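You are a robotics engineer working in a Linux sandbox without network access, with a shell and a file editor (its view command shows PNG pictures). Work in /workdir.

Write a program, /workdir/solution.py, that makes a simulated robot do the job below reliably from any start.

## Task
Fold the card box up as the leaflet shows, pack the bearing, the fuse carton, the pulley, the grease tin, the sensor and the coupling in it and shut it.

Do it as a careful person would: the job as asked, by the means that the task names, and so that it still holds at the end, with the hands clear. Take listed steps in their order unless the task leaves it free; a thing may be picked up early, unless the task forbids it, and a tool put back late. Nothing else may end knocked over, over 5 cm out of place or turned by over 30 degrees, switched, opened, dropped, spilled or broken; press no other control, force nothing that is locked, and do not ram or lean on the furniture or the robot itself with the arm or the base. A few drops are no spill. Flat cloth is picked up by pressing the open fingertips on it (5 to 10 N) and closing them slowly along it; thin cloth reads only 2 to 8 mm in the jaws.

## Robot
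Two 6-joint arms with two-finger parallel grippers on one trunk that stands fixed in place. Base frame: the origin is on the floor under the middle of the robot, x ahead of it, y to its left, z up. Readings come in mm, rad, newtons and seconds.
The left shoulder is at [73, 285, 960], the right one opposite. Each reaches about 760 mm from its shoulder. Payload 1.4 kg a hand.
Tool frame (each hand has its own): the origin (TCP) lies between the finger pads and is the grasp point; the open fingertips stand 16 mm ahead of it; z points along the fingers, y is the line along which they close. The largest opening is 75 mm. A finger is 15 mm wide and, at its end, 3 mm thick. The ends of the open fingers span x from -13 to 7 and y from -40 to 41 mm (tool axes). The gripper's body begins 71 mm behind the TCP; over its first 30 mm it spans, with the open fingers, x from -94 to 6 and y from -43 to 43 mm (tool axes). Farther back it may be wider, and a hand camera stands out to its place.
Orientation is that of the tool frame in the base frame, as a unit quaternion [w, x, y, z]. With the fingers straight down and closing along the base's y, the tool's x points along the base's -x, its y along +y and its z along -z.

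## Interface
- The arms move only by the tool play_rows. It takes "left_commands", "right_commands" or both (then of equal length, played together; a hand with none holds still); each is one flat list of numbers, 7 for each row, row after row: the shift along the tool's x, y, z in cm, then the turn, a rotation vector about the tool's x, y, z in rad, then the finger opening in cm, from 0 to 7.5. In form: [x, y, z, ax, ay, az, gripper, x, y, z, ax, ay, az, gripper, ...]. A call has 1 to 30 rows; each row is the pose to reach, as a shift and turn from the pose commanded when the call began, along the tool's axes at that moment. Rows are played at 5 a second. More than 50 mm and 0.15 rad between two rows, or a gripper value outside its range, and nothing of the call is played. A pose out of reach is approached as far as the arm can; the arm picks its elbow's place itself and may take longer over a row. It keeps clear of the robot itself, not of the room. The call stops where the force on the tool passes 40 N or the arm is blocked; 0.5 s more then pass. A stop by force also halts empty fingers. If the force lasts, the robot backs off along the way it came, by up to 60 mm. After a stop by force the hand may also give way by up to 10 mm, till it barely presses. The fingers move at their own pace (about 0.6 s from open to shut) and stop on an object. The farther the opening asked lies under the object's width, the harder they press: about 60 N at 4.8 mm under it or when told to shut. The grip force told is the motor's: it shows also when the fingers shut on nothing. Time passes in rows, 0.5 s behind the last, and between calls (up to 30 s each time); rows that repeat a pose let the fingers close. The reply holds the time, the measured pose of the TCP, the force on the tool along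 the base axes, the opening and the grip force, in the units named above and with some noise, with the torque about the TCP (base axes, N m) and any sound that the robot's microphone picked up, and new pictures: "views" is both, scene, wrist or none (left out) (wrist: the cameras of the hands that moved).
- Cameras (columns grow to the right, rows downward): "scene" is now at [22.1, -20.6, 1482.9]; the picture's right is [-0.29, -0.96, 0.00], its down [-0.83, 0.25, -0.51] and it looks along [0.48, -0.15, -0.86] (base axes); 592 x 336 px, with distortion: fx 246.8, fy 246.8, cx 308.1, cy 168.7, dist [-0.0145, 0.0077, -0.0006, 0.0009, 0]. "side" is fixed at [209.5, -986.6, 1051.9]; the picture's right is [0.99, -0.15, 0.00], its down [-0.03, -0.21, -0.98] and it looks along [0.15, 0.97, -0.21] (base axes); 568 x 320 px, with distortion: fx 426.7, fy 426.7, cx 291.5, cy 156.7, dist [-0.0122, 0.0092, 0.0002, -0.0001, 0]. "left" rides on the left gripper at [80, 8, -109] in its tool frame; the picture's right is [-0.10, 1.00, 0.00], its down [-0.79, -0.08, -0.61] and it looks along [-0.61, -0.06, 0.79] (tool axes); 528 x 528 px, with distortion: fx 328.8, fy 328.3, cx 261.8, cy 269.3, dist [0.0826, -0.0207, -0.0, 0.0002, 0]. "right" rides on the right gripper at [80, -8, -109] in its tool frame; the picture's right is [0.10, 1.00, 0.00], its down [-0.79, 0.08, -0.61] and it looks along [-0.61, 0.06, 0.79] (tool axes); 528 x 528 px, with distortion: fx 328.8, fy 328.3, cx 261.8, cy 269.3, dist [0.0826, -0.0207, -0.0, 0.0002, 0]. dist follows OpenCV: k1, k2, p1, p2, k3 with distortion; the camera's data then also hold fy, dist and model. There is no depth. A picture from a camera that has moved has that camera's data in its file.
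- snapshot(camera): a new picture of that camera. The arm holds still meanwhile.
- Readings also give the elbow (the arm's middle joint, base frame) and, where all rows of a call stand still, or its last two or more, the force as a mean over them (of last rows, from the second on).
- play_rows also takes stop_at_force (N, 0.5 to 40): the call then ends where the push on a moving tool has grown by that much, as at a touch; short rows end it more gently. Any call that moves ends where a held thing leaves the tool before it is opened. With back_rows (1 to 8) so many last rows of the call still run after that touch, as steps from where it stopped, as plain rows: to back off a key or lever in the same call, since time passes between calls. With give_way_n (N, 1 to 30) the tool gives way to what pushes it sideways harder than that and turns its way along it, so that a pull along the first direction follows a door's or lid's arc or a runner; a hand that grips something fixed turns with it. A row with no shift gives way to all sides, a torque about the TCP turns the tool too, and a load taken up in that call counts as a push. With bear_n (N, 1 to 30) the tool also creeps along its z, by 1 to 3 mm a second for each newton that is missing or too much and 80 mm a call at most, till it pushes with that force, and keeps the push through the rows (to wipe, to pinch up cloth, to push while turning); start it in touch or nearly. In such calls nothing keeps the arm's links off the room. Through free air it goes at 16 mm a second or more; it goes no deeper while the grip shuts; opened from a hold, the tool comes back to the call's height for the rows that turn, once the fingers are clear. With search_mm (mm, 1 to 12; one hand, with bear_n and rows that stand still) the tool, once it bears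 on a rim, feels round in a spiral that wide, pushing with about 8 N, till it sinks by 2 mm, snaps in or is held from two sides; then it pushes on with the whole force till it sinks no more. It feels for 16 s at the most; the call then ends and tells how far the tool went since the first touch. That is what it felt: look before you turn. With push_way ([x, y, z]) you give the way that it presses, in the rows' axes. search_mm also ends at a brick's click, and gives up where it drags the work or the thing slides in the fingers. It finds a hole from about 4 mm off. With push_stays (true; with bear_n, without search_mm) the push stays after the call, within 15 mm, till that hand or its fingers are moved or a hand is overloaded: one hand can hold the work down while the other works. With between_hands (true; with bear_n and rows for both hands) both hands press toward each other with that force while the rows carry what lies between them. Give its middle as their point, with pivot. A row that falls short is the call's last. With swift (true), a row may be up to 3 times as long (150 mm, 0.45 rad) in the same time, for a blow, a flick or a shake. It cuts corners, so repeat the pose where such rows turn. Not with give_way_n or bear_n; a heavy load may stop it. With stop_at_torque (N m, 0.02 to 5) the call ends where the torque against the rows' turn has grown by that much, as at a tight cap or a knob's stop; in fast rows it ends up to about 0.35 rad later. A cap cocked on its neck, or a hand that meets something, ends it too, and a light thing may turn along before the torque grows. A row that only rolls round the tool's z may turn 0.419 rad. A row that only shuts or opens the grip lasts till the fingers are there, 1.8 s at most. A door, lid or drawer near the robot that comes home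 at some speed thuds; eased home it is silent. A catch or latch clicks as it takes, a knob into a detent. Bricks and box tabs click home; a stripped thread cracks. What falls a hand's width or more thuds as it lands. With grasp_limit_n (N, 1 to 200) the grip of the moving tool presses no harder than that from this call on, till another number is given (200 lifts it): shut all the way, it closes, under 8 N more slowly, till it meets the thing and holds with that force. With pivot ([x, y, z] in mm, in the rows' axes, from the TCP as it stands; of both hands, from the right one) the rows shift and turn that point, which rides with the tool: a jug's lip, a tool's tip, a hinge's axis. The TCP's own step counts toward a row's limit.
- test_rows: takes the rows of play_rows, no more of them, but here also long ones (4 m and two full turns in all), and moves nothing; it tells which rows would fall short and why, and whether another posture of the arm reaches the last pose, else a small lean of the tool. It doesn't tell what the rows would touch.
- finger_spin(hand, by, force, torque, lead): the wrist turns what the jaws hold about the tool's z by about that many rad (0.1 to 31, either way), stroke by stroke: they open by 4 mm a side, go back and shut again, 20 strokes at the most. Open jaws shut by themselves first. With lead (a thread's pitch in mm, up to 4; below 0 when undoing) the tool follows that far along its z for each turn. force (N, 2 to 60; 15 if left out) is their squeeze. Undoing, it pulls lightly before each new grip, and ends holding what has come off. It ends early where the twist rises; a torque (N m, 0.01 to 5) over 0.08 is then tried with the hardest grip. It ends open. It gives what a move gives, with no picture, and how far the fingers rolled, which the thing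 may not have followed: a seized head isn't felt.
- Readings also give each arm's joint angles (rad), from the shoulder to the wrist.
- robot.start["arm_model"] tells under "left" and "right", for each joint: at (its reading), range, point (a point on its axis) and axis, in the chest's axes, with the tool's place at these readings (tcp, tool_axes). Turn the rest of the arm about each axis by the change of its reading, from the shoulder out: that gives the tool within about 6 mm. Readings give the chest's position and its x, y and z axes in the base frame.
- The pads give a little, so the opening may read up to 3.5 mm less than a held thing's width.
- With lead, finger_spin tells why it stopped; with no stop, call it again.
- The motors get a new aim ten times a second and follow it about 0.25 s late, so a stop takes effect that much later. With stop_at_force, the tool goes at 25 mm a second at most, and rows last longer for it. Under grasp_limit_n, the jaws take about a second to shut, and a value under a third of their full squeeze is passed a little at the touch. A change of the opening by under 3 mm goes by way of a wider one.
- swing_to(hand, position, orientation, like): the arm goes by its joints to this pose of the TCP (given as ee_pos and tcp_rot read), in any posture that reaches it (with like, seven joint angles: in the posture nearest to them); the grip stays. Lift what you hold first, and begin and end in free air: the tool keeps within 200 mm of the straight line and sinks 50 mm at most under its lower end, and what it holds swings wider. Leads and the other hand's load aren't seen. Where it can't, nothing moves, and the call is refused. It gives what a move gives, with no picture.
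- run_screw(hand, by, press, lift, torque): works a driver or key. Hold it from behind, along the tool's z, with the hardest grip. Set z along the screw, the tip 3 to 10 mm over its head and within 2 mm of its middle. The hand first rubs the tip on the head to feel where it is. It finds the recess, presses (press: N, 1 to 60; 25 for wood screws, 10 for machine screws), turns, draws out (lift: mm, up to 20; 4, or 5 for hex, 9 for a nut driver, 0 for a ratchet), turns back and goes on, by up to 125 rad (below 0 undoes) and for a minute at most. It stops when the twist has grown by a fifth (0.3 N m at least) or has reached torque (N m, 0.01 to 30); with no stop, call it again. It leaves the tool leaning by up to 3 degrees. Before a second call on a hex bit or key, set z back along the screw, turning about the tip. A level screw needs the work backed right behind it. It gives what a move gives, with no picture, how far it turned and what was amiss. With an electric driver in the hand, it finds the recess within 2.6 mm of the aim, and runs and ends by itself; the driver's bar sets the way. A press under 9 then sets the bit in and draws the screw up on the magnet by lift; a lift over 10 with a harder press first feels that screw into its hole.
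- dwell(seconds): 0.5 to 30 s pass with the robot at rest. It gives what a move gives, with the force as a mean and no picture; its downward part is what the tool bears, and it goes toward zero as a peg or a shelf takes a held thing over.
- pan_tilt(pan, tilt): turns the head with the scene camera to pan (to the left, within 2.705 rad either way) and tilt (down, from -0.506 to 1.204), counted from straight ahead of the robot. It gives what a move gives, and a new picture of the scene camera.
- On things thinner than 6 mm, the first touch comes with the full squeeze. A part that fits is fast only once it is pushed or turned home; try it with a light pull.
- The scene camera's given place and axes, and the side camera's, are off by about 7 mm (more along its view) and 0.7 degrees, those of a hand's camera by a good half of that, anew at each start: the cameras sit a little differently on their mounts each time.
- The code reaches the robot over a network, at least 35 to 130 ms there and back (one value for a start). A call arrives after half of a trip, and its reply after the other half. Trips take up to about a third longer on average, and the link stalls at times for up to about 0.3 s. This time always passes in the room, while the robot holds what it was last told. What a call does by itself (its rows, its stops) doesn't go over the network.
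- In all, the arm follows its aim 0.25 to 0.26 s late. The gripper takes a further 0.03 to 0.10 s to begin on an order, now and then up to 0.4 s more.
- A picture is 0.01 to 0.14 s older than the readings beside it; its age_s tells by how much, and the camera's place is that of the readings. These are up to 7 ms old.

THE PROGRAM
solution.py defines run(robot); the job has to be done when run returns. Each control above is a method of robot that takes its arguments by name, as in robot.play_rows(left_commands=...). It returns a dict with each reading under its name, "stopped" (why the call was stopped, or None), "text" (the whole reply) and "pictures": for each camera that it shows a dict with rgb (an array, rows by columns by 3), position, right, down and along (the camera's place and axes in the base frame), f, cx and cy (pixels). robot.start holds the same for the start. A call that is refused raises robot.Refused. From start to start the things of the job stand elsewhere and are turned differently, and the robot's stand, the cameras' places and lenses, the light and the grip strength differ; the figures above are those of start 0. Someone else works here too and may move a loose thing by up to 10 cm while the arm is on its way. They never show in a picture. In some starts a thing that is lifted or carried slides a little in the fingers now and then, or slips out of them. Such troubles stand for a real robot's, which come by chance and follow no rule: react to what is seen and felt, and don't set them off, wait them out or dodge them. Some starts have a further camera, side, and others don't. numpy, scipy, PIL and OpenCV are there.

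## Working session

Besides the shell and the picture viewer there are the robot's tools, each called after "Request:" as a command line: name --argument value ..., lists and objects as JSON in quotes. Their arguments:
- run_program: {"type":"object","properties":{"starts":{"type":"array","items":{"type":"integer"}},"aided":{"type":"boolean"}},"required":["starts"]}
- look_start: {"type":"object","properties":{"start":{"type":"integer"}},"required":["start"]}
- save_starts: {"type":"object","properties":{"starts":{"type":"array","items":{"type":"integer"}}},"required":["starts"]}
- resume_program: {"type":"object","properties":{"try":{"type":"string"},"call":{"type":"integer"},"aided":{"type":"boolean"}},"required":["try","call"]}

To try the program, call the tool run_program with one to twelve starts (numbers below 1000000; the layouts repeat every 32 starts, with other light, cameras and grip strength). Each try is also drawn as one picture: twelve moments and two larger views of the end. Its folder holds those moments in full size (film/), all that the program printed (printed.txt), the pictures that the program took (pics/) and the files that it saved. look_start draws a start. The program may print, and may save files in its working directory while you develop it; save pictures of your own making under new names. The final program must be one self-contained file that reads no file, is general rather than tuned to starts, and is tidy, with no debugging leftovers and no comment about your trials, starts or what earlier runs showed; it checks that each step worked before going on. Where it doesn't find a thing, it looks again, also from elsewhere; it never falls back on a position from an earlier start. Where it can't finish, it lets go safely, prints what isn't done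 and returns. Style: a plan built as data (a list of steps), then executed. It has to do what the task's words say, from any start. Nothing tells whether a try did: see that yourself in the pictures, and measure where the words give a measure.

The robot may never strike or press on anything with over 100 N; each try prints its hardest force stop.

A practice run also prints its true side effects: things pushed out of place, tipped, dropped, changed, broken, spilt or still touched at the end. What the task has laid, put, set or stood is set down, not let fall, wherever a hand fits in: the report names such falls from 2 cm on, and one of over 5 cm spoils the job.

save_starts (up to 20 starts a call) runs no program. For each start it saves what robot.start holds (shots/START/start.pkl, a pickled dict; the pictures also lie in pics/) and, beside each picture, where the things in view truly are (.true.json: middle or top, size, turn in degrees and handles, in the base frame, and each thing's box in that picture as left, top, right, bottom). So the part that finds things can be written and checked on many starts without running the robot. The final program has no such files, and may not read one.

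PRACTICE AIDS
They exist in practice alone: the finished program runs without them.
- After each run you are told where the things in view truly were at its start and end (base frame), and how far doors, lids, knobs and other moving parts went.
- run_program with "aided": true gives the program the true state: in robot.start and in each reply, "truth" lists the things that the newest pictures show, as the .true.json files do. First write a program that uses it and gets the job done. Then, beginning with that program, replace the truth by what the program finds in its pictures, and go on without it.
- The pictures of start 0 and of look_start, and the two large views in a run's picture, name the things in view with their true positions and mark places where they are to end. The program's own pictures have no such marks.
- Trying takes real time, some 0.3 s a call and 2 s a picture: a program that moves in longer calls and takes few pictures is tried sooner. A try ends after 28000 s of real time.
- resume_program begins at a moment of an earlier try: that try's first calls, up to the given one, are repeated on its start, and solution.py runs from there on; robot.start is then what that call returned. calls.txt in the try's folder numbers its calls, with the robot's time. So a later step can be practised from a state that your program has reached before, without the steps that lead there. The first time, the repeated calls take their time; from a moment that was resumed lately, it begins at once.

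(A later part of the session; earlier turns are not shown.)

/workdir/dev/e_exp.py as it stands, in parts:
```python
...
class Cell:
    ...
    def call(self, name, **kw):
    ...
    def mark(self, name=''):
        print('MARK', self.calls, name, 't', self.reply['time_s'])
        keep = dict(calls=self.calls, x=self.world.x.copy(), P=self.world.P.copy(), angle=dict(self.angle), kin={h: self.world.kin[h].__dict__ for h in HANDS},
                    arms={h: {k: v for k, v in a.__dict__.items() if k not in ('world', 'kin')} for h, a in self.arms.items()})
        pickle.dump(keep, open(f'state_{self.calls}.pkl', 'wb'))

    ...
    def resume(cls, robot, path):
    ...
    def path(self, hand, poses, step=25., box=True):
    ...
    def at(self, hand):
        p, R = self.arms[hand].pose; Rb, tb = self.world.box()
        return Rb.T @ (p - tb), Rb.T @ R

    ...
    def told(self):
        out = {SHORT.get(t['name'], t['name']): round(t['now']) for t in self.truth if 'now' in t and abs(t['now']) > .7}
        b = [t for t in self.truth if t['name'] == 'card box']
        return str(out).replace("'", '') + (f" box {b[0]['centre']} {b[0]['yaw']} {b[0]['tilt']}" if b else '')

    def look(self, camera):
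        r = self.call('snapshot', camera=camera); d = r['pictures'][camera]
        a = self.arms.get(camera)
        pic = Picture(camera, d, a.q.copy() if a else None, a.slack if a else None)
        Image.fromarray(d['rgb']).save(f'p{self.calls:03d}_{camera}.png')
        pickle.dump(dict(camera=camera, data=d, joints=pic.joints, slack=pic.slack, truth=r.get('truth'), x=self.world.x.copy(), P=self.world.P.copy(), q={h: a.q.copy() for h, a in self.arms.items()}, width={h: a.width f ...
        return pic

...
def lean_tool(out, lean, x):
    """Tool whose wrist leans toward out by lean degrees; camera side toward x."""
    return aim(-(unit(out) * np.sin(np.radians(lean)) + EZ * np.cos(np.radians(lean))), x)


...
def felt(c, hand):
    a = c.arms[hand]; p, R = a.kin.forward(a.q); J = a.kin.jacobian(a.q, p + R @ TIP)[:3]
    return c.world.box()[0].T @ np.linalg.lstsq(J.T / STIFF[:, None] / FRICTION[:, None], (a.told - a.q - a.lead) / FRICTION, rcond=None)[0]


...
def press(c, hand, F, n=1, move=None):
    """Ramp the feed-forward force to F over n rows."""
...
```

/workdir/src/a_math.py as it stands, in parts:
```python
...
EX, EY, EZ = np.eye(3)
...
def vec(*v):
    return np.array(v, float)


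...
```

```bash
cd /workdir; ls; ls src dev runs; cat src/a_math.py src/b_box.py src/d_move.py
```

```text
__pycache__
dev
pics
runs
shots
solution.py
src
start0
dev:
an1.py
an2.py
base0.py
c_see0.py
cal1.py
e_exp.py
flat.py
grip.py
mk.sh
mont.py
ortho0.py
ortho1.py
t_kin.py
tips.py

runs:
003_start3
004_start3
005_start3
006_start30
007_start30
008_start30
009_start30
010_start30

src:
a_math.py
b_box.py
d_move.py
import numpy as np
import cv2
from scipy.ndimage import gaussian_filter, gaussian_filter1d, map_coordinates
from scipy.spatial.transform import Rotation

HANDS = ('left', 'right')
EX, EY, EZ = np.eye(3)
TIP = np.array([1.0, 0.0, 16.0])    # middle of the shut fingertips, tool frame (mm)
DOWN = np.diag([-1.0, 1.0, -1.0])   # fingers down, camera toward the robot


class Trouble(Exception):
    """A step did not work and could not be put right."""


def vec(*v):
    return np.array(v, float)


def unit(v):
    return np.asarray(v, float) / np.linalg.norm(v)


def turn(w):
    """Rotation matrix of a rotation vector."""
    return cv2.Rodrigues(np.asarray(w, float))[0]


def rotvec(R):
    return Rotation.from_matrix(R).as_rotvec()


def rx(deg):
    return turn(EX * np.radians(deg))


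def ry(deg):
    return turn(EY * np.radians(deg))


def rz(deg):
    return turn(EZ * np.radians(deg))


def from_quat(q):
    return Rotation.from_quat([q[1], q[2], q[3], q[0]]).as_matrix()


def to_quat(R):
    x, y, z, w = Rotation.from_matrix(R).as_quat()
    return [float(w), float(x), float(y), float(z)]


def wrap(a):
    return (a + np.pi) % (2 * np.pi) - np.pi


def aim(z, x):
    """Tool axes with the fingers along z and the camera side toward x."""
    z = unit(z)
    x = unit(x - z * np.dot(x, z))
    return np.array([x, np.cross(z, x), z]).T


class Kinematics:
    """Closed-form kinematics of one arm, with the link lengths taken from its arm model."""
    JOINTS = [0, 1, 3, 4, 5, 6]

    def __init__(self, start, hand):
        model = start['arm_model'][hand]
        self.side = 1.0 if hand == 'left' else -1.0
        self.limits = np.array(model['range'], float)[self.JOINTS]
        points = np.array(model['point'], float)[self.JOINTS] + start['chest position']
        axes = np.array(model['axis'], float)[self.JOINTS]
        tcp = np.array(model['tcp'], float) + start['chest position']
        q = np.array(model['at'], float)[self.JOINTS]
        _, R1, R2, R3, R4, _, R = self._frames(q)
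        wrist = points[4] + axes[4] * np.dot(points[5] - points[4], axes[4])
        self.foot = vec(points[0, 0], points[0, 1], points[1, 2])
        self.links = [Q.T @ d * vec(1, 0, 1) for Q, d in (
            (R1, points[1] - self.foot), (R2, points[2] - points[1]), (R3, points[3] - points[2]),
            (R4, wrist - points[3]), (R, tcp - wrist))]

    def _frames(self, q):
        R1 = turn(-self.side * q[0] * EZ)
        R2 = R1 @ turn(q[1] * EY)
        R3 = R1 @ turn((q[1] + q[2] - np.pi / 2) * EY)
        R4 = R1 @ turn((q[1] + q[2] + q[3] - np.pi) * EY)
        R5 = R4 @ turn(self.side * (q[4] - np.pi / 2) * EX)
        return np.eye(3), R1, R2, R3, R4, R5, R5 @ turn(self.side * q[5] * EZ) @ DOWN

    def chain(self, q):
        """TCP, tool axes, and a point and the direction of each joint axis."""
        _, R1, R2, R3, R4, R5, R = self._frames(q)
        steps = [Q @ link for Q, link in zip((R1, R2, R3, R4, R), self.links)]
        shoulder, elbow, knuckle, wrist, tcp = self.foot + np.cumsum(steps, 0)
        points = np.array([self.foot, shoulder, elbow, knuckle, wrist, wrist])
        axes = np.array([-self.side * EZ, R1[:, 1], R1[:, 1], R1[:, 1], self.side * R4[:, 0], self.side * R5[:, 2]])
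        return tcp, R, points, axes

    def forward(self, q):
        return self.chain(q)[:2]

    def jacobian(self, q, point):
        _, _, points, axes = self.chain(q)
        return np.vstack([np.cross(axes, point - points).T, axes.T])

    def inverse(self, p, R):
        """Joint angles for a TCP pose, and how far inside their ranges they are (below 0: out of reach)."""
        offset, upper, fore, neck, tool = self.links
        wrist = p - R @ tool - self.foot
        heading = np.arctan2(wrist[1], wrist[0])
        M = turn(-heading * EZ) @ R @ DOWN
        pitch = np.arctan2(M[0, 2], M[2, 2])
        lean = -np.arcsin(np.clip(M[1, 2], -1, 1))
        roll = np.arctan2(M[1, 0], M[1, 1])
        d = vec(np.hypot(wrist[0], wrist[1]), 0, wrist[2]) - offset - turn(pitch * EY) @ neck
        a, b, c = np.linalg.norm(upper), np.linalg.norm(fore), np.linalg.norm(d)
        slack = (a + b - c - 4) / 100
        c = np.clip(c, abs(a - b) + 1, a + b - 1e-3)
        q2 = np.arctan2(d[0], d[2]) - np.arccos((a * a + c * c - b * b) / (2 * a * c)) - np.arctan2(upper[0], upper[2])
        rest = d * c / np.linalg.norm(d) - turn(q2 * EY) @ upper
        q3 = wrap(np.arctan2(rest[0], rest[2]) - np.arctan2(fore[0], fore[2]) - q2) + np.pi / 2
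        q = vec(-self.side * heading, q2, q3, wrap(pitch + np.pi - q2 - q3),
                self.side * lean + np.pi / 2, self.side * roll)
        return q, min(slack, (q - self.limits[:, 0]).min(), (self.limits[:, 1] - q).min())


# ---------------------------------------------------------------------------------------------
# The card box. Box frame: origin on the table under the middle of the base, x to the box's
# right, y toward its lid, z up. Outlines are those of the flat blank (mm, anticlockwise).
# ---------------------------------------------------------------------------------------------
CARD = 3.0
TABLE = 740.0


def mirrored(outline):
    return [(-x, y) for x, y in outline[::-1]]


def symmetric(half):
    return half + mirrored(half)


SIDE = [(91.5, -73), (140.7, -73), (140.7, 73), (91.5, 73)]
FRONT_EAR = [(95, -73), (95, -133), (129, -133), (138.5, -112), (138.5, -73)]
BACK_EAR = [(95.5, 73), (138.5, 73), (138.5, 112), (130, 131), (95.5, 131)]
WING = [(88, 132), (95, 133.5), (105, 139), (118, 158), (128, 178), (128, 247), (88, 264.4)]
# name: (parent, point on the crease, axis that the fold turns about, outline)
PANELS = {
    'base': (None, None, None, symmetric([(91.5, -76.5), (91.5, 76.5)])),
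    'side_r': ('base', (91.5, 0), -EY, SIDE),
    'side_l': ('base', (-91.5, 0), EY, mirrored(SIDE)),
    'ear_fr': ('side_r', (0, -73), -EX, FRONT_EAR),
    'ear_fl': ('side_l', (0, -73), -EX, mirrored(FRONT_EAR)),
    'ear_br': ('side_r', (0, 73), EX, BACK_EAR),
    'ear_bl': ('side_l', (0, 73), EX, mirrored(BACK_EAR)),
    'front': ('base', (0, -76.5), -EX, symmetric([(93, -125.7), (93, -76.5)])),
    'top': ('front', (0, -125.7), -EX, symmetric([(89.5, -132.5), (89.5, -125.7)])),
    'inner': ('top', (0, -132.5), -EX, symmetric([(86.5, -177.7), (89.3, -132.5)])),
    'back': ('base', (0, 76.5), EX, symmetric([(92, 76.5), (92, 125.7)])),
    'lid': ('back', (0, 125.7), EX, symmetric([(88, 125.7), (88, 270)])),
    'wing_r': ('lid', (88, 0), -EY, WING),
    'wing_l': ('lid', (-88, 0), EY, mirrored(WING)),
    'tuck': ('lid', (0, 270), EX, symmetric([(82.5, 270), (71, 312)])),
}
NAMES = list(PANELS)
FOLDS = NAMES[1:]
TABS = [(35, -181), (65, -181)]
SLOT = [(33, -67.3), (69, -67.3), (69, -72.3), (33, -72.3)]


def panel_poses(angles):
    """(R, t) of every panel in the box frame, for fold angles in degrees (0 where not given)."""
    poses = {'base': (np.eye(3), np.zeros(3))}
    for name in FOLDS:
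        parent, point, axis, _ = PANELS[name]
        R, t = poses[parent]
        Q, c = turn(axis * np.radians(angles.get(name, 0.0))), vec(*point, CARD / 2)
        poses[name] = (R @ Q, t + R @ (c - Q @ c))
    return poses


def on_panel(name, angles, x, y, z=CARD / 2):
    """Where the point (x, y, z) of the flat blank lies once it is folded."""
    R, t = panel_poses(angles)[name]
    return R @ vec(x, y, z) + t


def carried_by(fold):
    """The panels that move when this crease is folded."""
    names = [fold]
    for name in FOLDS:
        if PANELS[name][0] in names:
            names.append(name)
    return names


# ---------------------------------------------------------------------------------------------
# Moving the arms
# ---------------------------------------------------------------------------------------------
FRICTION = vec(.004, .013, .008, .009, .009, .009)   # how far each joint trails its command (rad)


class Arm:
    """What one arm was told and where it got to. Poses are those of the fingertips, as they truly lie."""

    def __init__(self, hand, world, reading):
        self.hand, self.world, self.kin = hand, world, world.kin[hand]
        self.read(reading)
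        self.told = self.q.copy()       # the commanded joint angles
        self.goal = self.q.copy()       # the joint angles that the command is meant to bring about
        self.lead = np.zeros(6)         # the part of the command that overcomes friction
        self.push = np.zeros(6)         # the part that overcomes a load
        self.grip = self.width

    def read(self, reading):
        get = lambda name: reading[f'{self.hand}_{name}']
        q = np.array(get('joint angles'), float)[self.kin.JOINTS]
        J = self.kin.jacobian(q, self.kin.forward(q)[0])[:3]
        self.q = q + J.T @ np.linalg.solve(J @ J.T + 1e4 * np.eye(3), get('ee_pos') - self.kin.forward(q)[0])
        self.width, self.force = float(get('grip_width')), np.array(get('wrist_force'), float)

    @property
    def slack(self):
        return np.tanh((self.told - self.q) / .004)

    def true(self, q, slack=0.0):
        p, R = self.kin.forward(q + self.world.x[OFFSET[self.hand]] - PLAY * slack)
        return p + R @ TIP, R

    @property
    def pose(self):
        return self.true(self.q, self.slack)

    @property
    def aimed(self):
        return self.true(self.goal, self.lead / FRICTION)

    def joints(self, p, R):
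        """Motor angles that put the fingertips at a pose, and their margin to the joints' ends."""
        q, margin = self.kin.inverse(p - R @ TIP, R)
        motor = q - self.world.x[OFFSET[self.hand]]
        return motor, min(margin + .05, (motor - self.kin.limits[:, 0]).min(), (self.kin.limits[:, 1] - motor).min())

    def commands(self, goals):
        """Joint commands that lead through the goals, each joint led by its friction."""
        out = []
        for goal in goals:
            step = goal + PLAY * self.lead / FRICTION - self.goal
            self.lead = np.clip(self.lead + 12 * step, -FRICTION, FRICTION)
            self.goal = goal + PLAY * self.lead / FRICTION
            out.append(np.clip(self.goal + self.lead + self.push, self.kin.limits[:, 0] + .01, self.kin.limits[:, 1] - .01))
        return out

    def rows(self, commands, grips):
        p0, R0 = self.kin.forward(self.told)
        out = []
        for q, grip in zip(commands, grips):
            p, R = self.kin.forward(q)
            out += [*(R0.T @ (p - p0) / 10), *rotvec(R0.T @ R), grip / 10]
        self.told = commands[-1]
        return [float(v) for v in out]
```

```bash
cd /workdir; cat dev/c_see0.py dev/e_exp.py dev/mk.sh; sed -n '/^def run/,$p' solution.py
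```

```text
def _samples():
    rows = []
    def add(panel, a, b, kind, step=5.0):
        a, b = vec(*a), vec(*b); L = np.linalg.norm(b - a); n = max(1, int(L / step))
        for t in (np.arange(n) + .5) / n:
            rows.append((NAMES.index(panel), kind, *(a + (b - a) * t), *((b - a) / L)))
    for name, (parent, point, axis, outline) in PANELS.items():
        hinges = [(vec(*PANELS[n][1]), PANELS[n][2][:2], n) for n in FOLDS if n == name or PANELS[n][0] == name]
        for a, b in zip(outline, outline[1:] + outline[:1]):
            on = [n for c, ax, n in hinges if all(abs((p[0] - c[0]) * ax[1] - (p[1] - c[1]) * ax[0]) < .1 for p in (a, b))]
            if not on:
                if name == 'inner' and a[1] == b[1]:
                    for sg in (1, -1):
                        add(name, *[(sg * x, y) for x, y in TABS][::sg], 0)
                    add(name, (-30, a[1]), (30, a[1]), 0)
                else:
                    add(name, a, b, 0)
            elif name in on and name not in ('top', 'inner', 'front'):
                add(name, a, b, 1, 7.0)
    for slot in (SLOT, mirrored(SLOT)):
        add('base', slot[0], slot[1], 0); add('base', slot[2], slot[3], 0)
    return np.array(rows)


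SAMPLES = _samples()
TIP_SEEN = np.array([[6.5, -39.3, 16.0], [6.5, 39.3, 16.0]])


class Picture:
    def __init__(self, camera, data, joints=None, slack=None):
        self.camera, self.data, self.joints, self.slack = camera, data, joints, slack
        self.rgb = data['rgb'].astype(np.float32)
        self.R = Rotation.from_matrix(np.array([data['right'], data['down'], data['along']]).T).as_matrix()
        self.t = np.array(data['position'], float)
        self.K = np.array([[data['f'], 0, data['cx']], [0, data.get('fy', data['f']), data['cy']], [0, 0, 1]])
        self.dist = np.array(data.get('dist', np.zeros(5)), float)
        self.warm = gaussian_filter(self.rgb[..., 0] - self.rgb[..., 2], 0.7)
        self.grey = gaussian_filter(self.rgb.mean(2), 0.7)

    def pixels(self, Y):
        z = np.maximum(Y[..., 2], 1e-3)
        x, y = Y[..., 0] / z, Y[..., 1] / z
        r2 = np.minimum(x * x + y * y, 3.0)
        k1, k2, p1, p2, k3 = self.dist
        d = 1 + r2 * (k1 + r2 * (k2 + r2 * k3))
        return np.stack([self.K[0, 0] * (x * d + 2 * p1 * x * y + p2 * (r2 + 2 * x * x)) + self.K[0, 2],
                         self.K[1, 1] * (y * d + p1 * (r2 + 2 * y * y) + 2 * p2 * x * y) + self.K[1, 2]], -1)

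    def rays(self, uv):
        xy = cv2.undistortPoints(np.array(uv, float).reshape(1, -1, 2), self.K, self.dist).reshape(-1, 2)
        return np.c_[xy, np.ones(len(xy))]


def sample(image, uv, order=1, outside=0.0):
    return map_coordinates(image, [uv[..., 1], uv[..., 0]], order=order, cval=outside)


OFFSET = {'left': slice(0, 6), 'right': slice(12, 18)}
MOUNT = {'left': slice(6, 12), 'right': slice(18, 24), 'scene': slice(24, 30)}
BOX = slice(30, 36)
ANGLE = slice(36, 50)
SHAKE = slice(50, 56)
PLAY = vec(.005, .001, .001, .002, .002, .001)


class World:
    def __init__(self, kin):
        self.kin = kin
        self.x = np.zeros(56); self.x[32] = TABLE
        arm = [.025] * 3 + [.04] * 3 + [4.] * 3 + [.007] * 3
        self.P = np.diag(np.array(arm * 2 + [7.] * 3 + [.012] * 3 + [20, 20, 1, 1e-3, 1e-3, .1] + [1e-3] * 14 + [1] * 6) ** 2)

    def box(self, x=None):
        b = (self.x if x is None else x)[BOX]
        return turn(vec(b[3], b[4], 0)) @ turn(EZ * b[5]), b[:3]

    def angles(self, x=None):
        return dict(zip(FOLDS, np.degrees((self.x if x is None else x)[ANGLE])))

    def camera(self, pic, x=None):
        x = self.x if x is None else x
        m, s = x[MOUNT[pic.camera]], x[SHAKE]
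        R, t = pic.R @ turn(m[3:]), pic.t + pic.R @ m[:3]
        if pic.camera in HANDS:
            k = self.kin[pic.camera]
            (p0, R0), (p1, R1) = k.forward(pic.joints), k.forward(pic.joints + x[OFFSET[pic.camera]] - PLAY * pic.slack)
            R, t = R1 @ R0.T @ R, p1 + R1 @ R0.T @ (t - p0)
        return turn(s[3:]) @ R, t + s[:3]

    def twists(self, pic, x):
        R, t = self.camera(pic, x)
        out = np.zeros((6, len(x)))
        for part in (MOUNT[pic.camera], OFFSET.get(pic.camera), SHAKE):
            for i in range(part.start, part.stop) if part else ():
                y = x.copy(); y[i] += 1e-5
                R2, t2 = self.camera(pic, y); D = R2 @ R.T
                out[:, i] = np.r_[t2 - t, D[2, 1], D[0, 2], D[1, 0]] / 1e-5
        return R, t, out

    def solve(self, x, J, r, sigma, soft):
        info = np.linalg.inv(self.P); d = np.zeros(len(x))
        for k in range(7):
            e = (r - J @ d) / sigma
            w = 1 / sigma ** 2 / (1 + (e / max(1.2, soft / (1 + k))) ** 2)
            H = info + J.T @ (J * w[:, None])
            d = np.linalg.solve(H, J.T @ (w * r) + info @ (self.x - x))
        return x + d, np.linalg.inv(H), r - J @ d

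    def fit_tips(self, pic, uv, half):
        p, B = self.kin[pic.camera].forward(pic.joints)
        pts = (TIP_SEEN + [[0, 37.5 - half, 0], [0, half - 37.5, 0]]) @ B.T + p
        def model(x):
            m = x[MOUNT[pic.camera]]
            return pic.pixels((pts - pic.t - pic.R @ m[:3]) @ (pic.R @ turn(m[3:]))).ravel()
        x = self.x.copy()
        for _ in range(3):
            J = np.array([(model(x + e * 1e-5) - model(x)) / 1e-5 for e in np.eye(len(x))]).T
            x, P, e = self.solve(x, J, uv.ravel() - model(x), np.full(4, .8), 100)
        self.x, self.P = x, P

    def fit_flat(self, pic, ranges=(8, 4, 3), mask=None):
        self.x[SHAKE] = 0; self.P[SHAKE, :] = 0; self.P[:, SHAKE] = 0
        self.P[SHAKE, SHAKE] = np.diag(np.array([.7] * 3 + [.003] * 3 if pic.camera in HANDS else [.1] * 3 + [1e-4] * 3) ** 2)
        x = self.x.copy(); S = SAMPLES
        keep = ~((S[:, 1] == 0) & (np.abs(S[:, 2]) > 90) & (np.abs(S[:, 2]) < 97) & (np.abs(S[:, 3]) < 128)); S = S[keep]
        if pic.camera == 'scene': S = S[(S[:, 1] == 0) & (S[:, 0] > 0)]
        dark = cv2.dilate(((pic.grey < .55 * np.percentile(pic.grey, 75)) & (pic.warm < .25 * pic.grey)).astype(np.uint8), np.ones((3, 3)))
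        dark = cv2.dilate(cv2.morphologyEx(dark, cv2.MORPH_OPEN, np.ones((7, 7))), np.ones((3, 3))).astype(float)
        for rg in ranges:
            Rc, tc, T = self.twists(pic, x); Rb, tb = self.box(x)
            X = np.c_[S[:, 2:4], np.full(len(S), CARD)] @ Rb.T + tb
            along = np.c_[S[:, 4:6], np.zeros(len(S))] @ Rb.T; out = np.cross(along, Rb[:, 2])
            see = lambda X: pic.pixels((X - tc) @ Rc)
            uv = see(X); d = see(X + along) - uv; d /= np.linalg.norm(d, axis=1)[:, None] + 1e-9; n = np.c_[d[:, 1], -d[:, 0]]
            n *= np.sign(((see(X + out) - uv) * n).sum(1))[:, None]
            s = np.arange(-rg - 6, rg + 6.01, .5); line = uv[:, None] + n[:, None] * s[None, :, None]
            bad = sample(dark, line, 0, 1) > 0
            w = sample(pic.warm, line); g = (np.roll(w, 2, 1) - np.roll(w, -2, 1)) / 10
            v = gaussian_filter1d(sample(pic.grey, line), 2, 1); g2 = ((np.roll(v, 10, 1) + np.roll(v, -10, 1)) / 2 - v) / 2
            g = np.where(S[:, 1:2] == 0, g, g2 * (rg <= 8))
            g[bad | np.roll(bad, 4, 1) | np.roll(bad, -4, 1)] = 0; g[:, :12] = 0; g[:, -12:] = 0
            k = np.clip(g.argmax(1), 1, len(s) - 2); i = np.arange(len(k))
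            ok = (g[i, k] > 1) & (k > 12) & (k < len(s) - 13) & ~bad[:, len(s) // 2] & ((X - tc) @ Rc[:, 2] > 30)
            off = s[k] + .5 * np.clip(.5 * (g[i, k - 1] - g[i, k + 1]) / (g[i, k - 1] - 2 * g[i, k] + g[i, k + 1] - 1e-6), -1, 1)
            G = np.stack([((see(X + e * .1) - uv) * n).sum(1) * 10 for e in np.eye(3)], 1)
            J = -np.c_[G, np.cross(X - tc, G)] @ T
            J[:, BOX] = np.c_[G, np.cross(X - tb, G)]
            x, P, e = self.solve(x, J[ok], off[ok], np.where(S[ok, 1] == 0, 1., 1.6) * max(1, rg / 6), rg)
        self.x, self.P = x, P
        return ok.sum(), np.median(np.abs(e))

    def ortho(self, pic, xs, ys, z=TABLE + CARD):
        R, t = self.camera(pic); gx, gy = np.meshgrid(xs, ys, indexing='ij')
        return pic.pixels((np.stack([gx, gy, gx * 0 + z], -1) - t) @ R)

    def find_blank(self, pic):
        xs, ys = np.arange(-100, 1000, 5.), np.arange(-600, 900, 5.)
        uv = self.ortho(pic, xs, ys)
        hue = np.log((pic.rgb[..., 0] + 8) / (pic.rgb[..., 2] + 8)); hue -= np.median(hue)
        seen = sample(np.clip((hue - .12) / .2, 0, 1) * (pic.grey > .3 * np.median(pic.grey)), uv).astype(np.float32)
        best = (-1e9,)
        for yaw in np.arange(-180, 180, 3.):
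            T = np.zeros((150, 150), np.uint8)
            for *_, outline in PANELS.values():
                cv2.fillPoly(T, [np.round(((np.array(outline) @ rz(yaw)[:2, :2].T)[:, ::-1] / 5 + 75) * 16).astype(np.int32)], 1, shift=4)
            T = 2. * T - cv2.dilate(T, np.ones((11, 11)))
            _, score, _, at = cv2.minMaxLoc(cv2.matchTemplate(seen, T.astype(np.float32), cv2.TM_CCORR))
            best = max(best, (score / (T > 0).sum(), xs[at[1] + 75], ys[at[0] + 75], np.radians(yaw)))
        self.x[[30, 31, 35]] = best[1:]
        return best[0]


def find_tips(world, pics):
    pic = pics[0]; v = np.max([p.rgb.max(2) / np.percentile(p.rgb.max(2), 80) for p in pics], 0)
    p, B = world.kin[pic.camera].forward(pic.joints); out = []
    for u0, v0 in np.round(pic.pixels((TIP_SEEN @ B.T + p - pic.t) @ pic.R)).astype(int):
        w = gaussian_filter(v[v0 - 45:v0 + 70, u0 - 60:u0 + 60], .6)
        level = (np.percentile(w[-10:], 15) + np.median(w[:30])) / 2
        n, lab = cv2.connectedComponents((w < level).astype(np.uint8))
        ys, xs = np.nonzero(lab == np.bincount(lab[-1][lab[-1] > 0]).argmax())
        top = ys.min(); u = xs[ys <= top + 2].mean()
        column = w[max(top - 4, 0):top + 5, int(round(u))]
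        y = max(top - 4, 0) - .5 + np.clip((column - column[-1]) / (column[0] - column[-1] + 1e-6), 0, 1).sum()
        out.append((u0 - 60 + u, v0 - 45 + y))
    return np.array(out)


import pickle, os, sys, time
from PIL import Image
np.set_printoptions(precision=1, suppress=True, linewidth=200)
TRUTH = {'side_r': 'right side', 'side_l': 'left side', 'ear_fr': 'right front ear', 'ear_fl': 'left front ear', 'ear_br': 'right back ear', 'ear_bl': 'left back ear', 'front': 'front wall', 'top': 'wall top', 'inner': 'inner wall', 'back': 'back wall', 'lid': 'lid', 'wing_r': 'right lid wing', 'wing_l': 'left lid wing'}
SHORT = {'card box ' + v: k for k, v in TRUTH.items()}


class Cell:
    def __init__(self, robot):
        self.robot = robot; self.reply = robot.start
        self.world = World({h: Kinematics(robot.start, h) for h in HANDS})
        self.arms = {h: Arm(h, self.world, robot.start) for h in HANDS}
        self.calls = 0; self.pics = []; self.angle = {}; self.states = {}

    def __getstate__(self):
        return {k: v for k, v in self.__dict__.items() if k not in ('robot', 'pics', 'reply', 'states')}

    def call(self, name, **kw):
        r = getattr(self.robot, name)(**kw); self.calls += 1
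        if 'time_s' in r:
            self.reply = r
            for a in self.arms.values(): a.read(r)
        extra = [l for l in r['text'].split('\n') if not l.startswith(('time_s', 'left_', 'right_', 'chest', 'head pan', 'taken')) and 'joints allow' not in l]
        if extra: print('   !!', self.calls, extra)
        self.truth = r.get('truth', [])
        return r

    def mark(self, name=''):
        print('MARK', self.calls, name, 't', self.reply['time_s'])
        keep = dict(calls=self.calls, x=self.world.x.copy(), P=self.world.P.copy(), angle=dict(self.angle), kin={h: self.world.kin[h].__dict__ for h in HANDS},
                    arms={h: {k: v for k, v in a.__dict__.items() if k not in ('world', 'kin')} for h, a in self.arms.items()})
        pickle.dump(keep, open(f'state_{self.calls}.pkl', 'wb'))

    @classmethod
    def resume(cls, robot, path):
        d = pickle.load(open(path, 'rb')); c = cls.__new__(cls); c.robot = robot; c.reply = robot.start; c.pics = []
        kin = {}
        for h in HANDS: kin[h] = Kinematics.__new__(Kinematics); kin[h].__dict__.update(d['kin'][h])
        c.world = World(kin); c.world.x, c.world.P = d['x'], d['P']; c.calls = d['calls']; c.angle = d['angle']; c.arms = {}
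        for h in HANDS:
            a = c.arms[h] = Arm.__new__(Arm); a.__dict__.update(d['arms'][h]); a.world = c.world; a.kin = kin[h]
        return c

    def play(self, goals, grips={}, **kw):
        n = max(len(g) for g in goals.values()); cmd = {}; gr = {}
        for h, g in goals.items():
            a = self.arms[h]; cmd[h] = a.commands(list(g) + [g[-1]] * (n - len(g)))
            gr[h] = [grips.get(h, a.grip)] * n; a.grip = gr[h][-1]
        for i in range(0, n, 30):
            self.call('play_rows', **{h + '_commands': self.arms[h].rows(cmd[h][i:i + 30], gr[h][i:i + 30]) for h in cmd}, **kw)

    def path(self, hand, poses, step=25., box=True):
        a = self.arms[hand]; p0, R0 = a.aimed; out = []; Rb, tb = self.world.box()
        for p, R in poses:
            if box: p, R = Rb @ p + tb, Rb @ R
            w = rotvec(R0.T @ R); n = int(max(1, np.ceil(np.linalg.norm(p - p0) / step), np.ceil(np.linalg.norm(w) / .085)))
            for i in range(1, n + 1):
                q, m = a.joints(p0 + (p - p0) * i / n, R0 @ turn(w * i / n))
                if m < .02: raise Trouble(f'{hand} cannot reach {p0 + (p - p0) * i / n} {np.round(q,2).tolist()} {m}')
                out.append(q)
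            p0, R0 = p, R
        return out

    def joint_path(self, hand, p, R, box=True):
        a = self.arms[hand]; Rb, tb = self.world.box()
        if box: p, R = Rb @ p + tb, Rb @ R
        q, m = a.joints(p, R)
        if m < .02: raise Trouble(f'{hand} cannot reach {p} {np.round(q,2).tolist()} {m}')
        n = 1
        while True:
            qs = [a.goal + (q - a.goal) * i / n for i in range(n + 1)]; F = [a.kin.forward(k) for k in qs]
            if all(np.linalg.norm(u[0] - v[0]) < 30 and np.linalg.norm(rotvec(u[1].T @ v[1])) < .1 for u, v in zip(F, F[1:])): return qs[1:]
            n += 1

    def go(self, hand, *poses, grip=None, step=25., box=True, **kw):
        self.play({hand: self.path(hand, poses, step, box)}, {} if grip is None else {hand: grip}, **kw)

    def swing(self, hand, p, R, grip=None, box=True):
        self.play({hand: self.joint_path(hand, p, R, box)}, {} if grip is None else {hand: grip})

    def at(self, hand):
        p, R = self.arms[hand].pose; Rb, tb = self.world.box()
        return Rb.T @ (p - tb), Rb.T @ R

    def say(self, hand, note=''):
        a = self.arms[hand]; Rb, tb = self.world.box()
        print(self.calls, note, hand, 'at', self.at(hand)[0], 'aim', Rb.T @ (a.aimed[0] - tb), 'F', Rb.T @ a.force, 'w', a.width, self.told())

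    def told(self):
        out = {SHORT.get(t['name'], t['name']): round(t['now']) for t in self.truth if 'now' in t and abs(t['now']) > .7}
        b = [t for t in self.truth if t['name'] == 'card box']
        return str(out).replace("'", '') + (f" box {b[0]['centre']} {b[0]['yaw']} {b[0]['tilt']}" if b else '')

    def look(self, camera):
        r = self.call('snapshot', camera=camera); d = r['pictures'][camera]
        a = self.arms.get(camera)
        pic = Picture(camera, d, a.q.copy() if a else None, a.slack if a else None)
        Image.fromarray(d['rgb']).save(f'p{self.calls:03d}_{camera}.png')
        pickle.dump(dict(camera=camera, data=d, joints=pic.joints, slack=pic.slack, truth=r.get('truth'), x=self.world.x.copy(), P=self.world.P.copy(), q={h: a.q.copy() for h, a in self.arms.items()}, width={h: a.width for h, a in self.arms.items()}, kin={h: self.world.kin[h].__dict__ for h in HANDS}), open(f'p{self.calls:03d}_{camera}.pkl', 'wb'))
        return pic

    def park(self, hands=HANDS):
        self.play({h: self.joint_path(h, vec(230, 480 * self.arms[h].kin.side, 960), rz(40 * self.arms[h].kin.side) @ DOWN, False) for h in hands})

    def calibrate(self):
        w = self.world
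        self.park()
        self.call('pan_tilt', pan=0.1, tilt=1.05)
        pic = self.look('scene'); print('blank', w.find_blank(pic), w.fit_flat(pic, (6, 4, 2, 2)), w.x[BOX], np.degrees(w.x[35]), self.told())
        for h in HANDS:
            a = self.arms[h]; Rb, tb = w.box(); pics = []
            out = unit((tb - a.kin.foot) * [1, 1, 0]); heading = np.degrees(np.arctan2(out[1], out[0]))
            for roll, pitch, lean, dist, shift in [(0, -10, 0, 190, 0), (60, -20, 20, 130, 30), (-60, -20, -20, 130, 30), (0, -45, 0, 110, -20), (0, 5, 0, 110, -60)]:
                for extra in range(0, 50, 5):
                    R = rz(heading) @ ry(pitch - extra) @ rx(lean) @ rz(roll) @ DOWN
                    p = tb + out * shift - R @ vec(20, 0, dist)
                    if a.joints(p, R)[1] > .1: break
                self.swing(h, p, R, box=False); pics.append(self.look(h))
            uv = find_tips(w, pics); w.fit_tips(pics[0], uv, a.width / 2)
            for i, pic in enumerate(pics):
                print(h, w.fit_flat(pic, (45, 30, 15, 8, 4, 3) if i < 2 else (20, 8, 4, 3)), w.x[SHAKE] * [1, 1, 1, 57, 57, 57])
            print(h, 'tips', uv.ravel(), 'off', w.x[OFFSET[h]] * 1000, 'mount', w.x[MOUNT[h]] * [1, 1, 1, 57, 57, 57], 'box', w.x[BOX], np.degrees(w.x[35]))
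            self.park([h])
        self.mark('calibrated')


def lean_tool(out, lean, x):
    """Tool whose wrist leans toward out by lean degrees; camera side toward x."""
    return aim(-(unit(out) * np.sin(np.radians(lean)) + EZ * np.cos(np.radians(lean))), x)


STIFF = vec(80, 80, 80, 10, 10, 10) * 1000.0


def load(c, hand, F):
    """Feed-forward for a force (box frame) that the fingertips are to exert."""
    a = c.arms[hand]; p, R = a.kin.forward(a.goal)
    a.push = a.kin.jacobian(a.goal, p + R @ TIP)[:3].T @ (c.world.box()[0] @ np.array(F, float)) / STIFF


def felt(c, hand):
    a = c.arms[hand]; p, R = a.kin.forward(a.q); J = a.kin.jacobian(a.q, p + R @ TIP)[:3]
    return c.world.box()[0].T @ np.linalg.lstsq(J.T / STIFF[:, None] / FRICTION[:, None], (a.told - a.q - a.lead) / FRICTION, rcond=None)[0]


def hold(c, hand, p, R, grip, F=10):
    c.swing(hand, p + 40 * EZ, R, grip=grip); c.go(hand, (p + 6 * EZ, R), step=15); c.go(hand, (p, R), step=3)
    for f in (F / 3, 2 * F / 3, F):
        load(c, hand, (0, 0, -f)); c.go(hand, (p, R))
    c.say(hand, 'hold'); print('  felt', felt(c, hand))


def press(c, hand, F, n=1, move=None):
    """Ramp the feed-forward force to F over n rows."""
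    a = c.arms[hand]; old = a.push.copy(); load(c, hand, F); new = a.push.copy()
    goals = move or [a.goal - PLAY * a.lead / FRICTION]
    n = max(n, len(goals), int(np.ceil(np.abs(new - old).max() / .06))); goals = goals + [goals[-1]] * (n - len(goals)); cmd = []
    for i, g in enumerate(goals):
        a.push = old + (new - old) * (i + 1) / n; cmd += a.commands([g])
    c.call('play_rows', **{hand + '_commands': a.rows(cmd, [a.grip] * n)})
#!/bin/bash
cd /workdir; cat src/a_math.py src/b_box.py dev/c_see0.py src/d_move.py dev/e_exp.py - > solution.py; python3 -m py_compile solution.py
def run(robot):
    c = Cell.resume(robot, '/workdir/runs/007_start30/state_34.pkl'); h = 'left'
    press(c, 'right', (0, 0, -22), 3); c.say('right')
    def both(p, R, Fl, step=3): press(c, h, Fl, 1, c.path(h, [(p, R)], step))
    for lean, grip, F in ((4, 60, 7), (-3, 60, 7), (12, 60, 7)):
        print('== lean', lean, 'grip', grip, 'F', F)
        R = lean_tool(-EX, lean, -EY); o = R[:, 1] * np.sign(R[0, 1]) * grip / 2
        if lean < 0: R = lean_tool(-EX, 3, -EY) @ rz(0); grip = 0; o = 3 * -EX
        both(c.at(h)[0] + 15 * EZ, c.at(h)[1], (0, 0, 0), 20); c.go(h, (vec(-152, 0, 30) + o, R), grip=grip); c.go(h, (vec(-150, 0, 6) + o, R), step=10)
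        both(vec(-148, 0, 0) + o, R, (0, 0, -1.5)); print(c.at(h)[0] - o)
        both(vec(-140, 0, 0) + o, R, (1, 0, -1.5)); print(c.at(h)[0] - o)
        both(vec(-140, 0, 0) + o, R, (F, 0, -1)); print(c.at(h)[0] - o, felt(c, h), c.told())
        for th in (1, 4, 8, 12, 16, 22, 30):
            t = np.radians(th); d = vec(-np.cos(t), 0, np.sin(t)); n = vec(np.sin(t), 0, np.cos(t))
            both(vec(-91.5, 0, 0) + 49 * d + o, R, -F * d + 1. * n); print(th, c.at(h)[0] - o, felt(c, h), c.told())
            if c.at(h)[0][0] - o[0] > -128 and th < 30: break
        if max([t['now'] for t in c.truth if 'now' in t]) > 10: c.look(h); c.mark(); break
```

```bash
cd /workdir; ls runs/010_start30 runs/010_start30/* | head -50; ls pics start0 start0/pics; cat runs/010_start30/printed.txt | tail -20
```

```text
runs/010_start30/calls.txt
runs/010_start30/film.png
runs/010_start30/p049_left.pkl
runs/010_start30/p049_left.png
runs/010_start30/printed.txt
runs/010_start30/solution.py
runs/010_start30/state_49.pkl

runs/010_start30:
calls.txt
film
film.png
p049_left.pkl
p049_left.png
pics
printed.txt
solution.py
state_49.pkl

runs/010_start30/film:
00_76s.png
01_76s.png
02_81s.png
03_81s.png
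04_81s.png
05_81s.png
06_87s.png
07_87s.png
08_87s.png
09_87s.png
10_91s.png
11_91s.png

runs/010_start30/pics:
049_left.json
049_left.png
066_left.json
066_left.png
pics:

start0:
pics

start0/pics:
000_left.json
000_left.png
000_right.json
000_right.png
000_scene.json
000_scene.png
000_side.json
000_side.png
35  right at [33.8 -9.9 -3.4] aim [35. -0.  4.] F [-1.2  1.5 21.2] w 74.9 {} box [422.0, 59.0, 741.0] -92.0 0
== lean 4 grip 60 F 7
[-148.4    0.1    0.5]
[-139.7   -2.5    0. ]
[-137.6   -2.2    0.7] [ 6.6  0.3 -1.4] {} box [422.0, 59.0, 741.0] -92.0 0
1 [-138.4   -1.8    0.8] [6.  0.5 1.3] {} box [422.0, 59.0, 741.0] -92.0 0
4 [-138.    -1.8    1.1] [6.1 0.3 1.8] {} box [422.0, 59.0, 741.0] -92.0 0
8 [-137.3   -2.     3.1] [6.3 0.  1.4] {side_l: 2} box [422.0, 59.0, 741.0] -92.0 0
12 [-137.4   -1.8    5.3] [ 6.3 -0.   1.5] {side_l: 5} box [422.0, 59.0, 741.0] -92.0 0
16 [-137.3   -2.2    6.4] [ 6.3 -0.   1.2] {side_l: 7} box [422.0, 59.0, 741.0] -92.0 0
22 [-137.    -2.1    8.4] [ 6.2 -0.2  1.8] {side_l: 8} box [422.0, 59.0, 741.0] -92.0 0
30 [-136.5   -2.2   10.3] [ 6.2 -0.3  3.6] {side_l: 11} box [422.0, 59.0, 741.0] -92.0 0
MARK 49  t 90.9
```

View /workdir/start0/pics/000_scene.png

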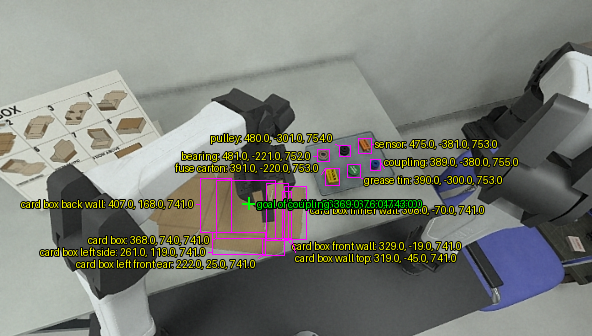

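```bash
cd /workdir; ls runs/003_start3 runs/004_start3 runs/005_start3 /tmp/*.png 2>/dev/null | head -120
```

```text
/tmp/a.png
/tmp/m0.png
/tmp/m1.png
/tmp/m2.png

runs/003_start3:
calls.txt
film
film.png
pics
printed.txt
solution.py

runs/004_start3:
calls.txt
film
film.png
log.pkl
pics
printed.txt
solution.py

runs/005_start3:
calls.txt
film
film.png
log.pkl
pics
printed.txt
solution.py
```

View /workdir/runs/010_start30/film.png

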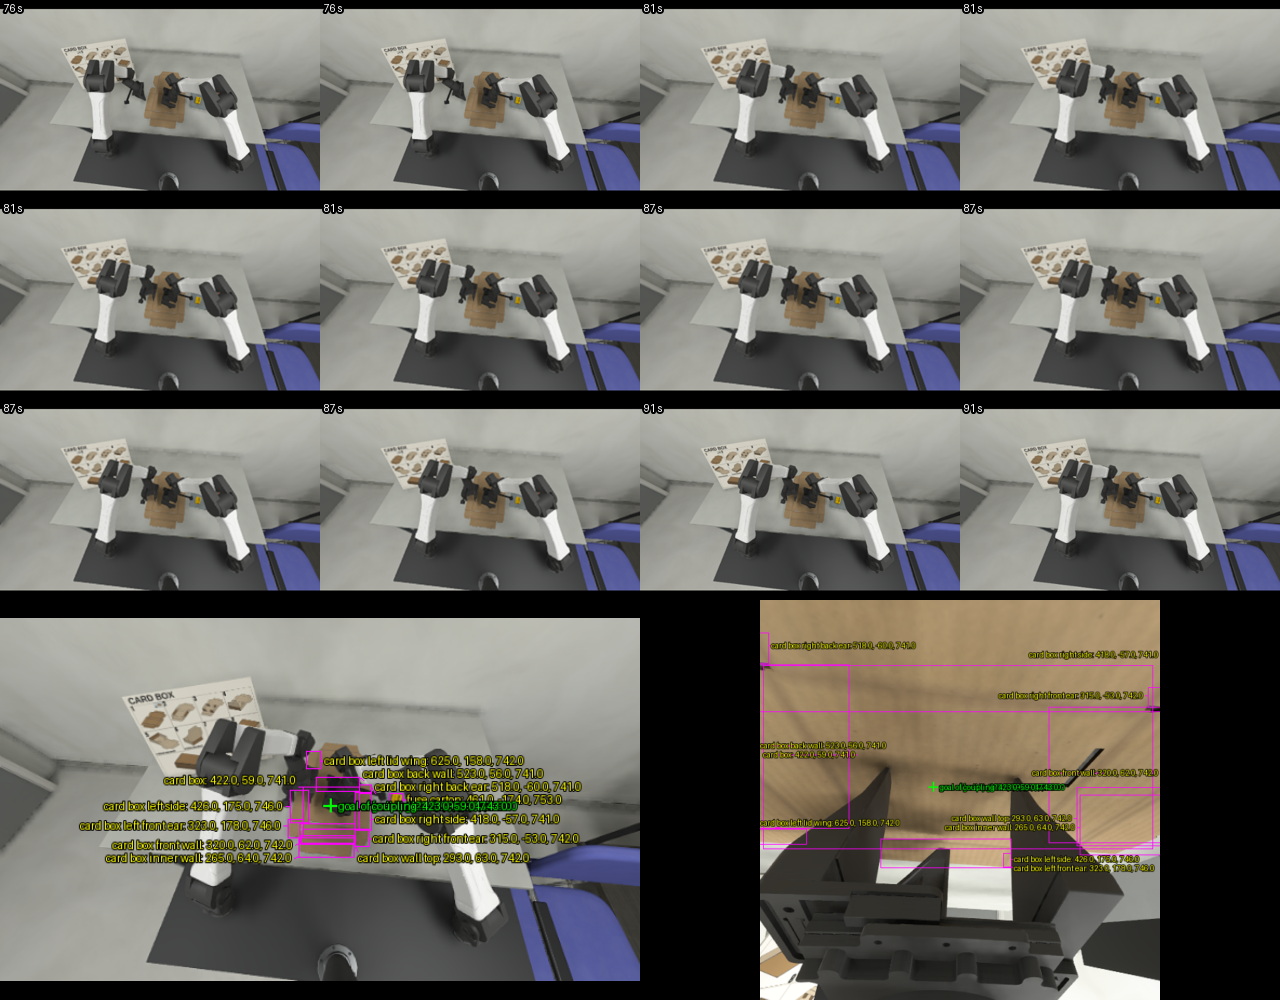

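```bash
cd /workdir; dev/mk.sh <<'EOF'
def run(robot):
    c = Cell.resume(robot, '/workdir/runs/010_start30/state_49.pkl'); h = 'left'
    def both(p, R, Fl, step=3): press(c, h, Fl, 1, c.path(h, [(p, R)], step))
    R = lean_tool(-EX, 4, -EY); o = R[:, 1] * np.sign(R[0, 1]) * 30
    H = vec(-91.5, 0, 0)
    def arc(th, r): t = np.radians(th); return H + r * vec(-np.cos(t), 0, np.sin(t))
    for k in range(8):
        p = c.at(h)[0] - o - H; now = np.degrees(np.arctan2(p[2], -p[0])); 
        th = now + 12; t = np.radians(now + 4); d = vec(-np.cos(t), 0, np.sin(t)); n = vec(np.sin(t), 0, np.cos(t))
        both(arc(th, 49) + o, R, -6 * d + 2.5 * n); f = felt(c, h); print(round(now), c.at(h)[0] - o, f, 'tang', round(f @ n, 1), c.told())
        if now > 30: break
    def release():
        p = c.at(h)[0] - o
        both(p + o - 25 * EX, R, (0, 0, 0), 6); print('released', c.at(h)[0] - o, c.told())
    release(); c.look(h); c.mark()
    for th in (60, 90, 110, 130):
        cur = [t['now'] for t in c.truth if t['name'] == 'card box left side'][0]
        both(arc(cur - 15, 42) - 5 * EX + o, R, (0, 0, 0), 10)
        for a in np.arange(cur + 5, th + 14, 15):
            a = min(a, th); t = np.radians(a); n = vec(np.sin(t), 0, np.cos(t))
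            both(arc(a, 42) + o if a <= 90 else vec(arc(a, 49)[0], 0, arc(a, 49)[2] - 8) + o, R, 2 * n * [1, 1, a < 90], 5); f = felt(c, h); print(round(a), c.at(h)[0] - o, f, 'tang', round(f @ n, 1), c.told())
        p = c.at(h)[0] - o
        both(vec(min(p[0] - 25, -115), 0, p[2]) + o, R, (0, 0, 0), 10); print('released', c.at(h)[0] - o, c.told())
    c.call('dwell', seconds=5); c.look(h); print(c.told()); c.mark()
EOF
```

```text
(no output)
```

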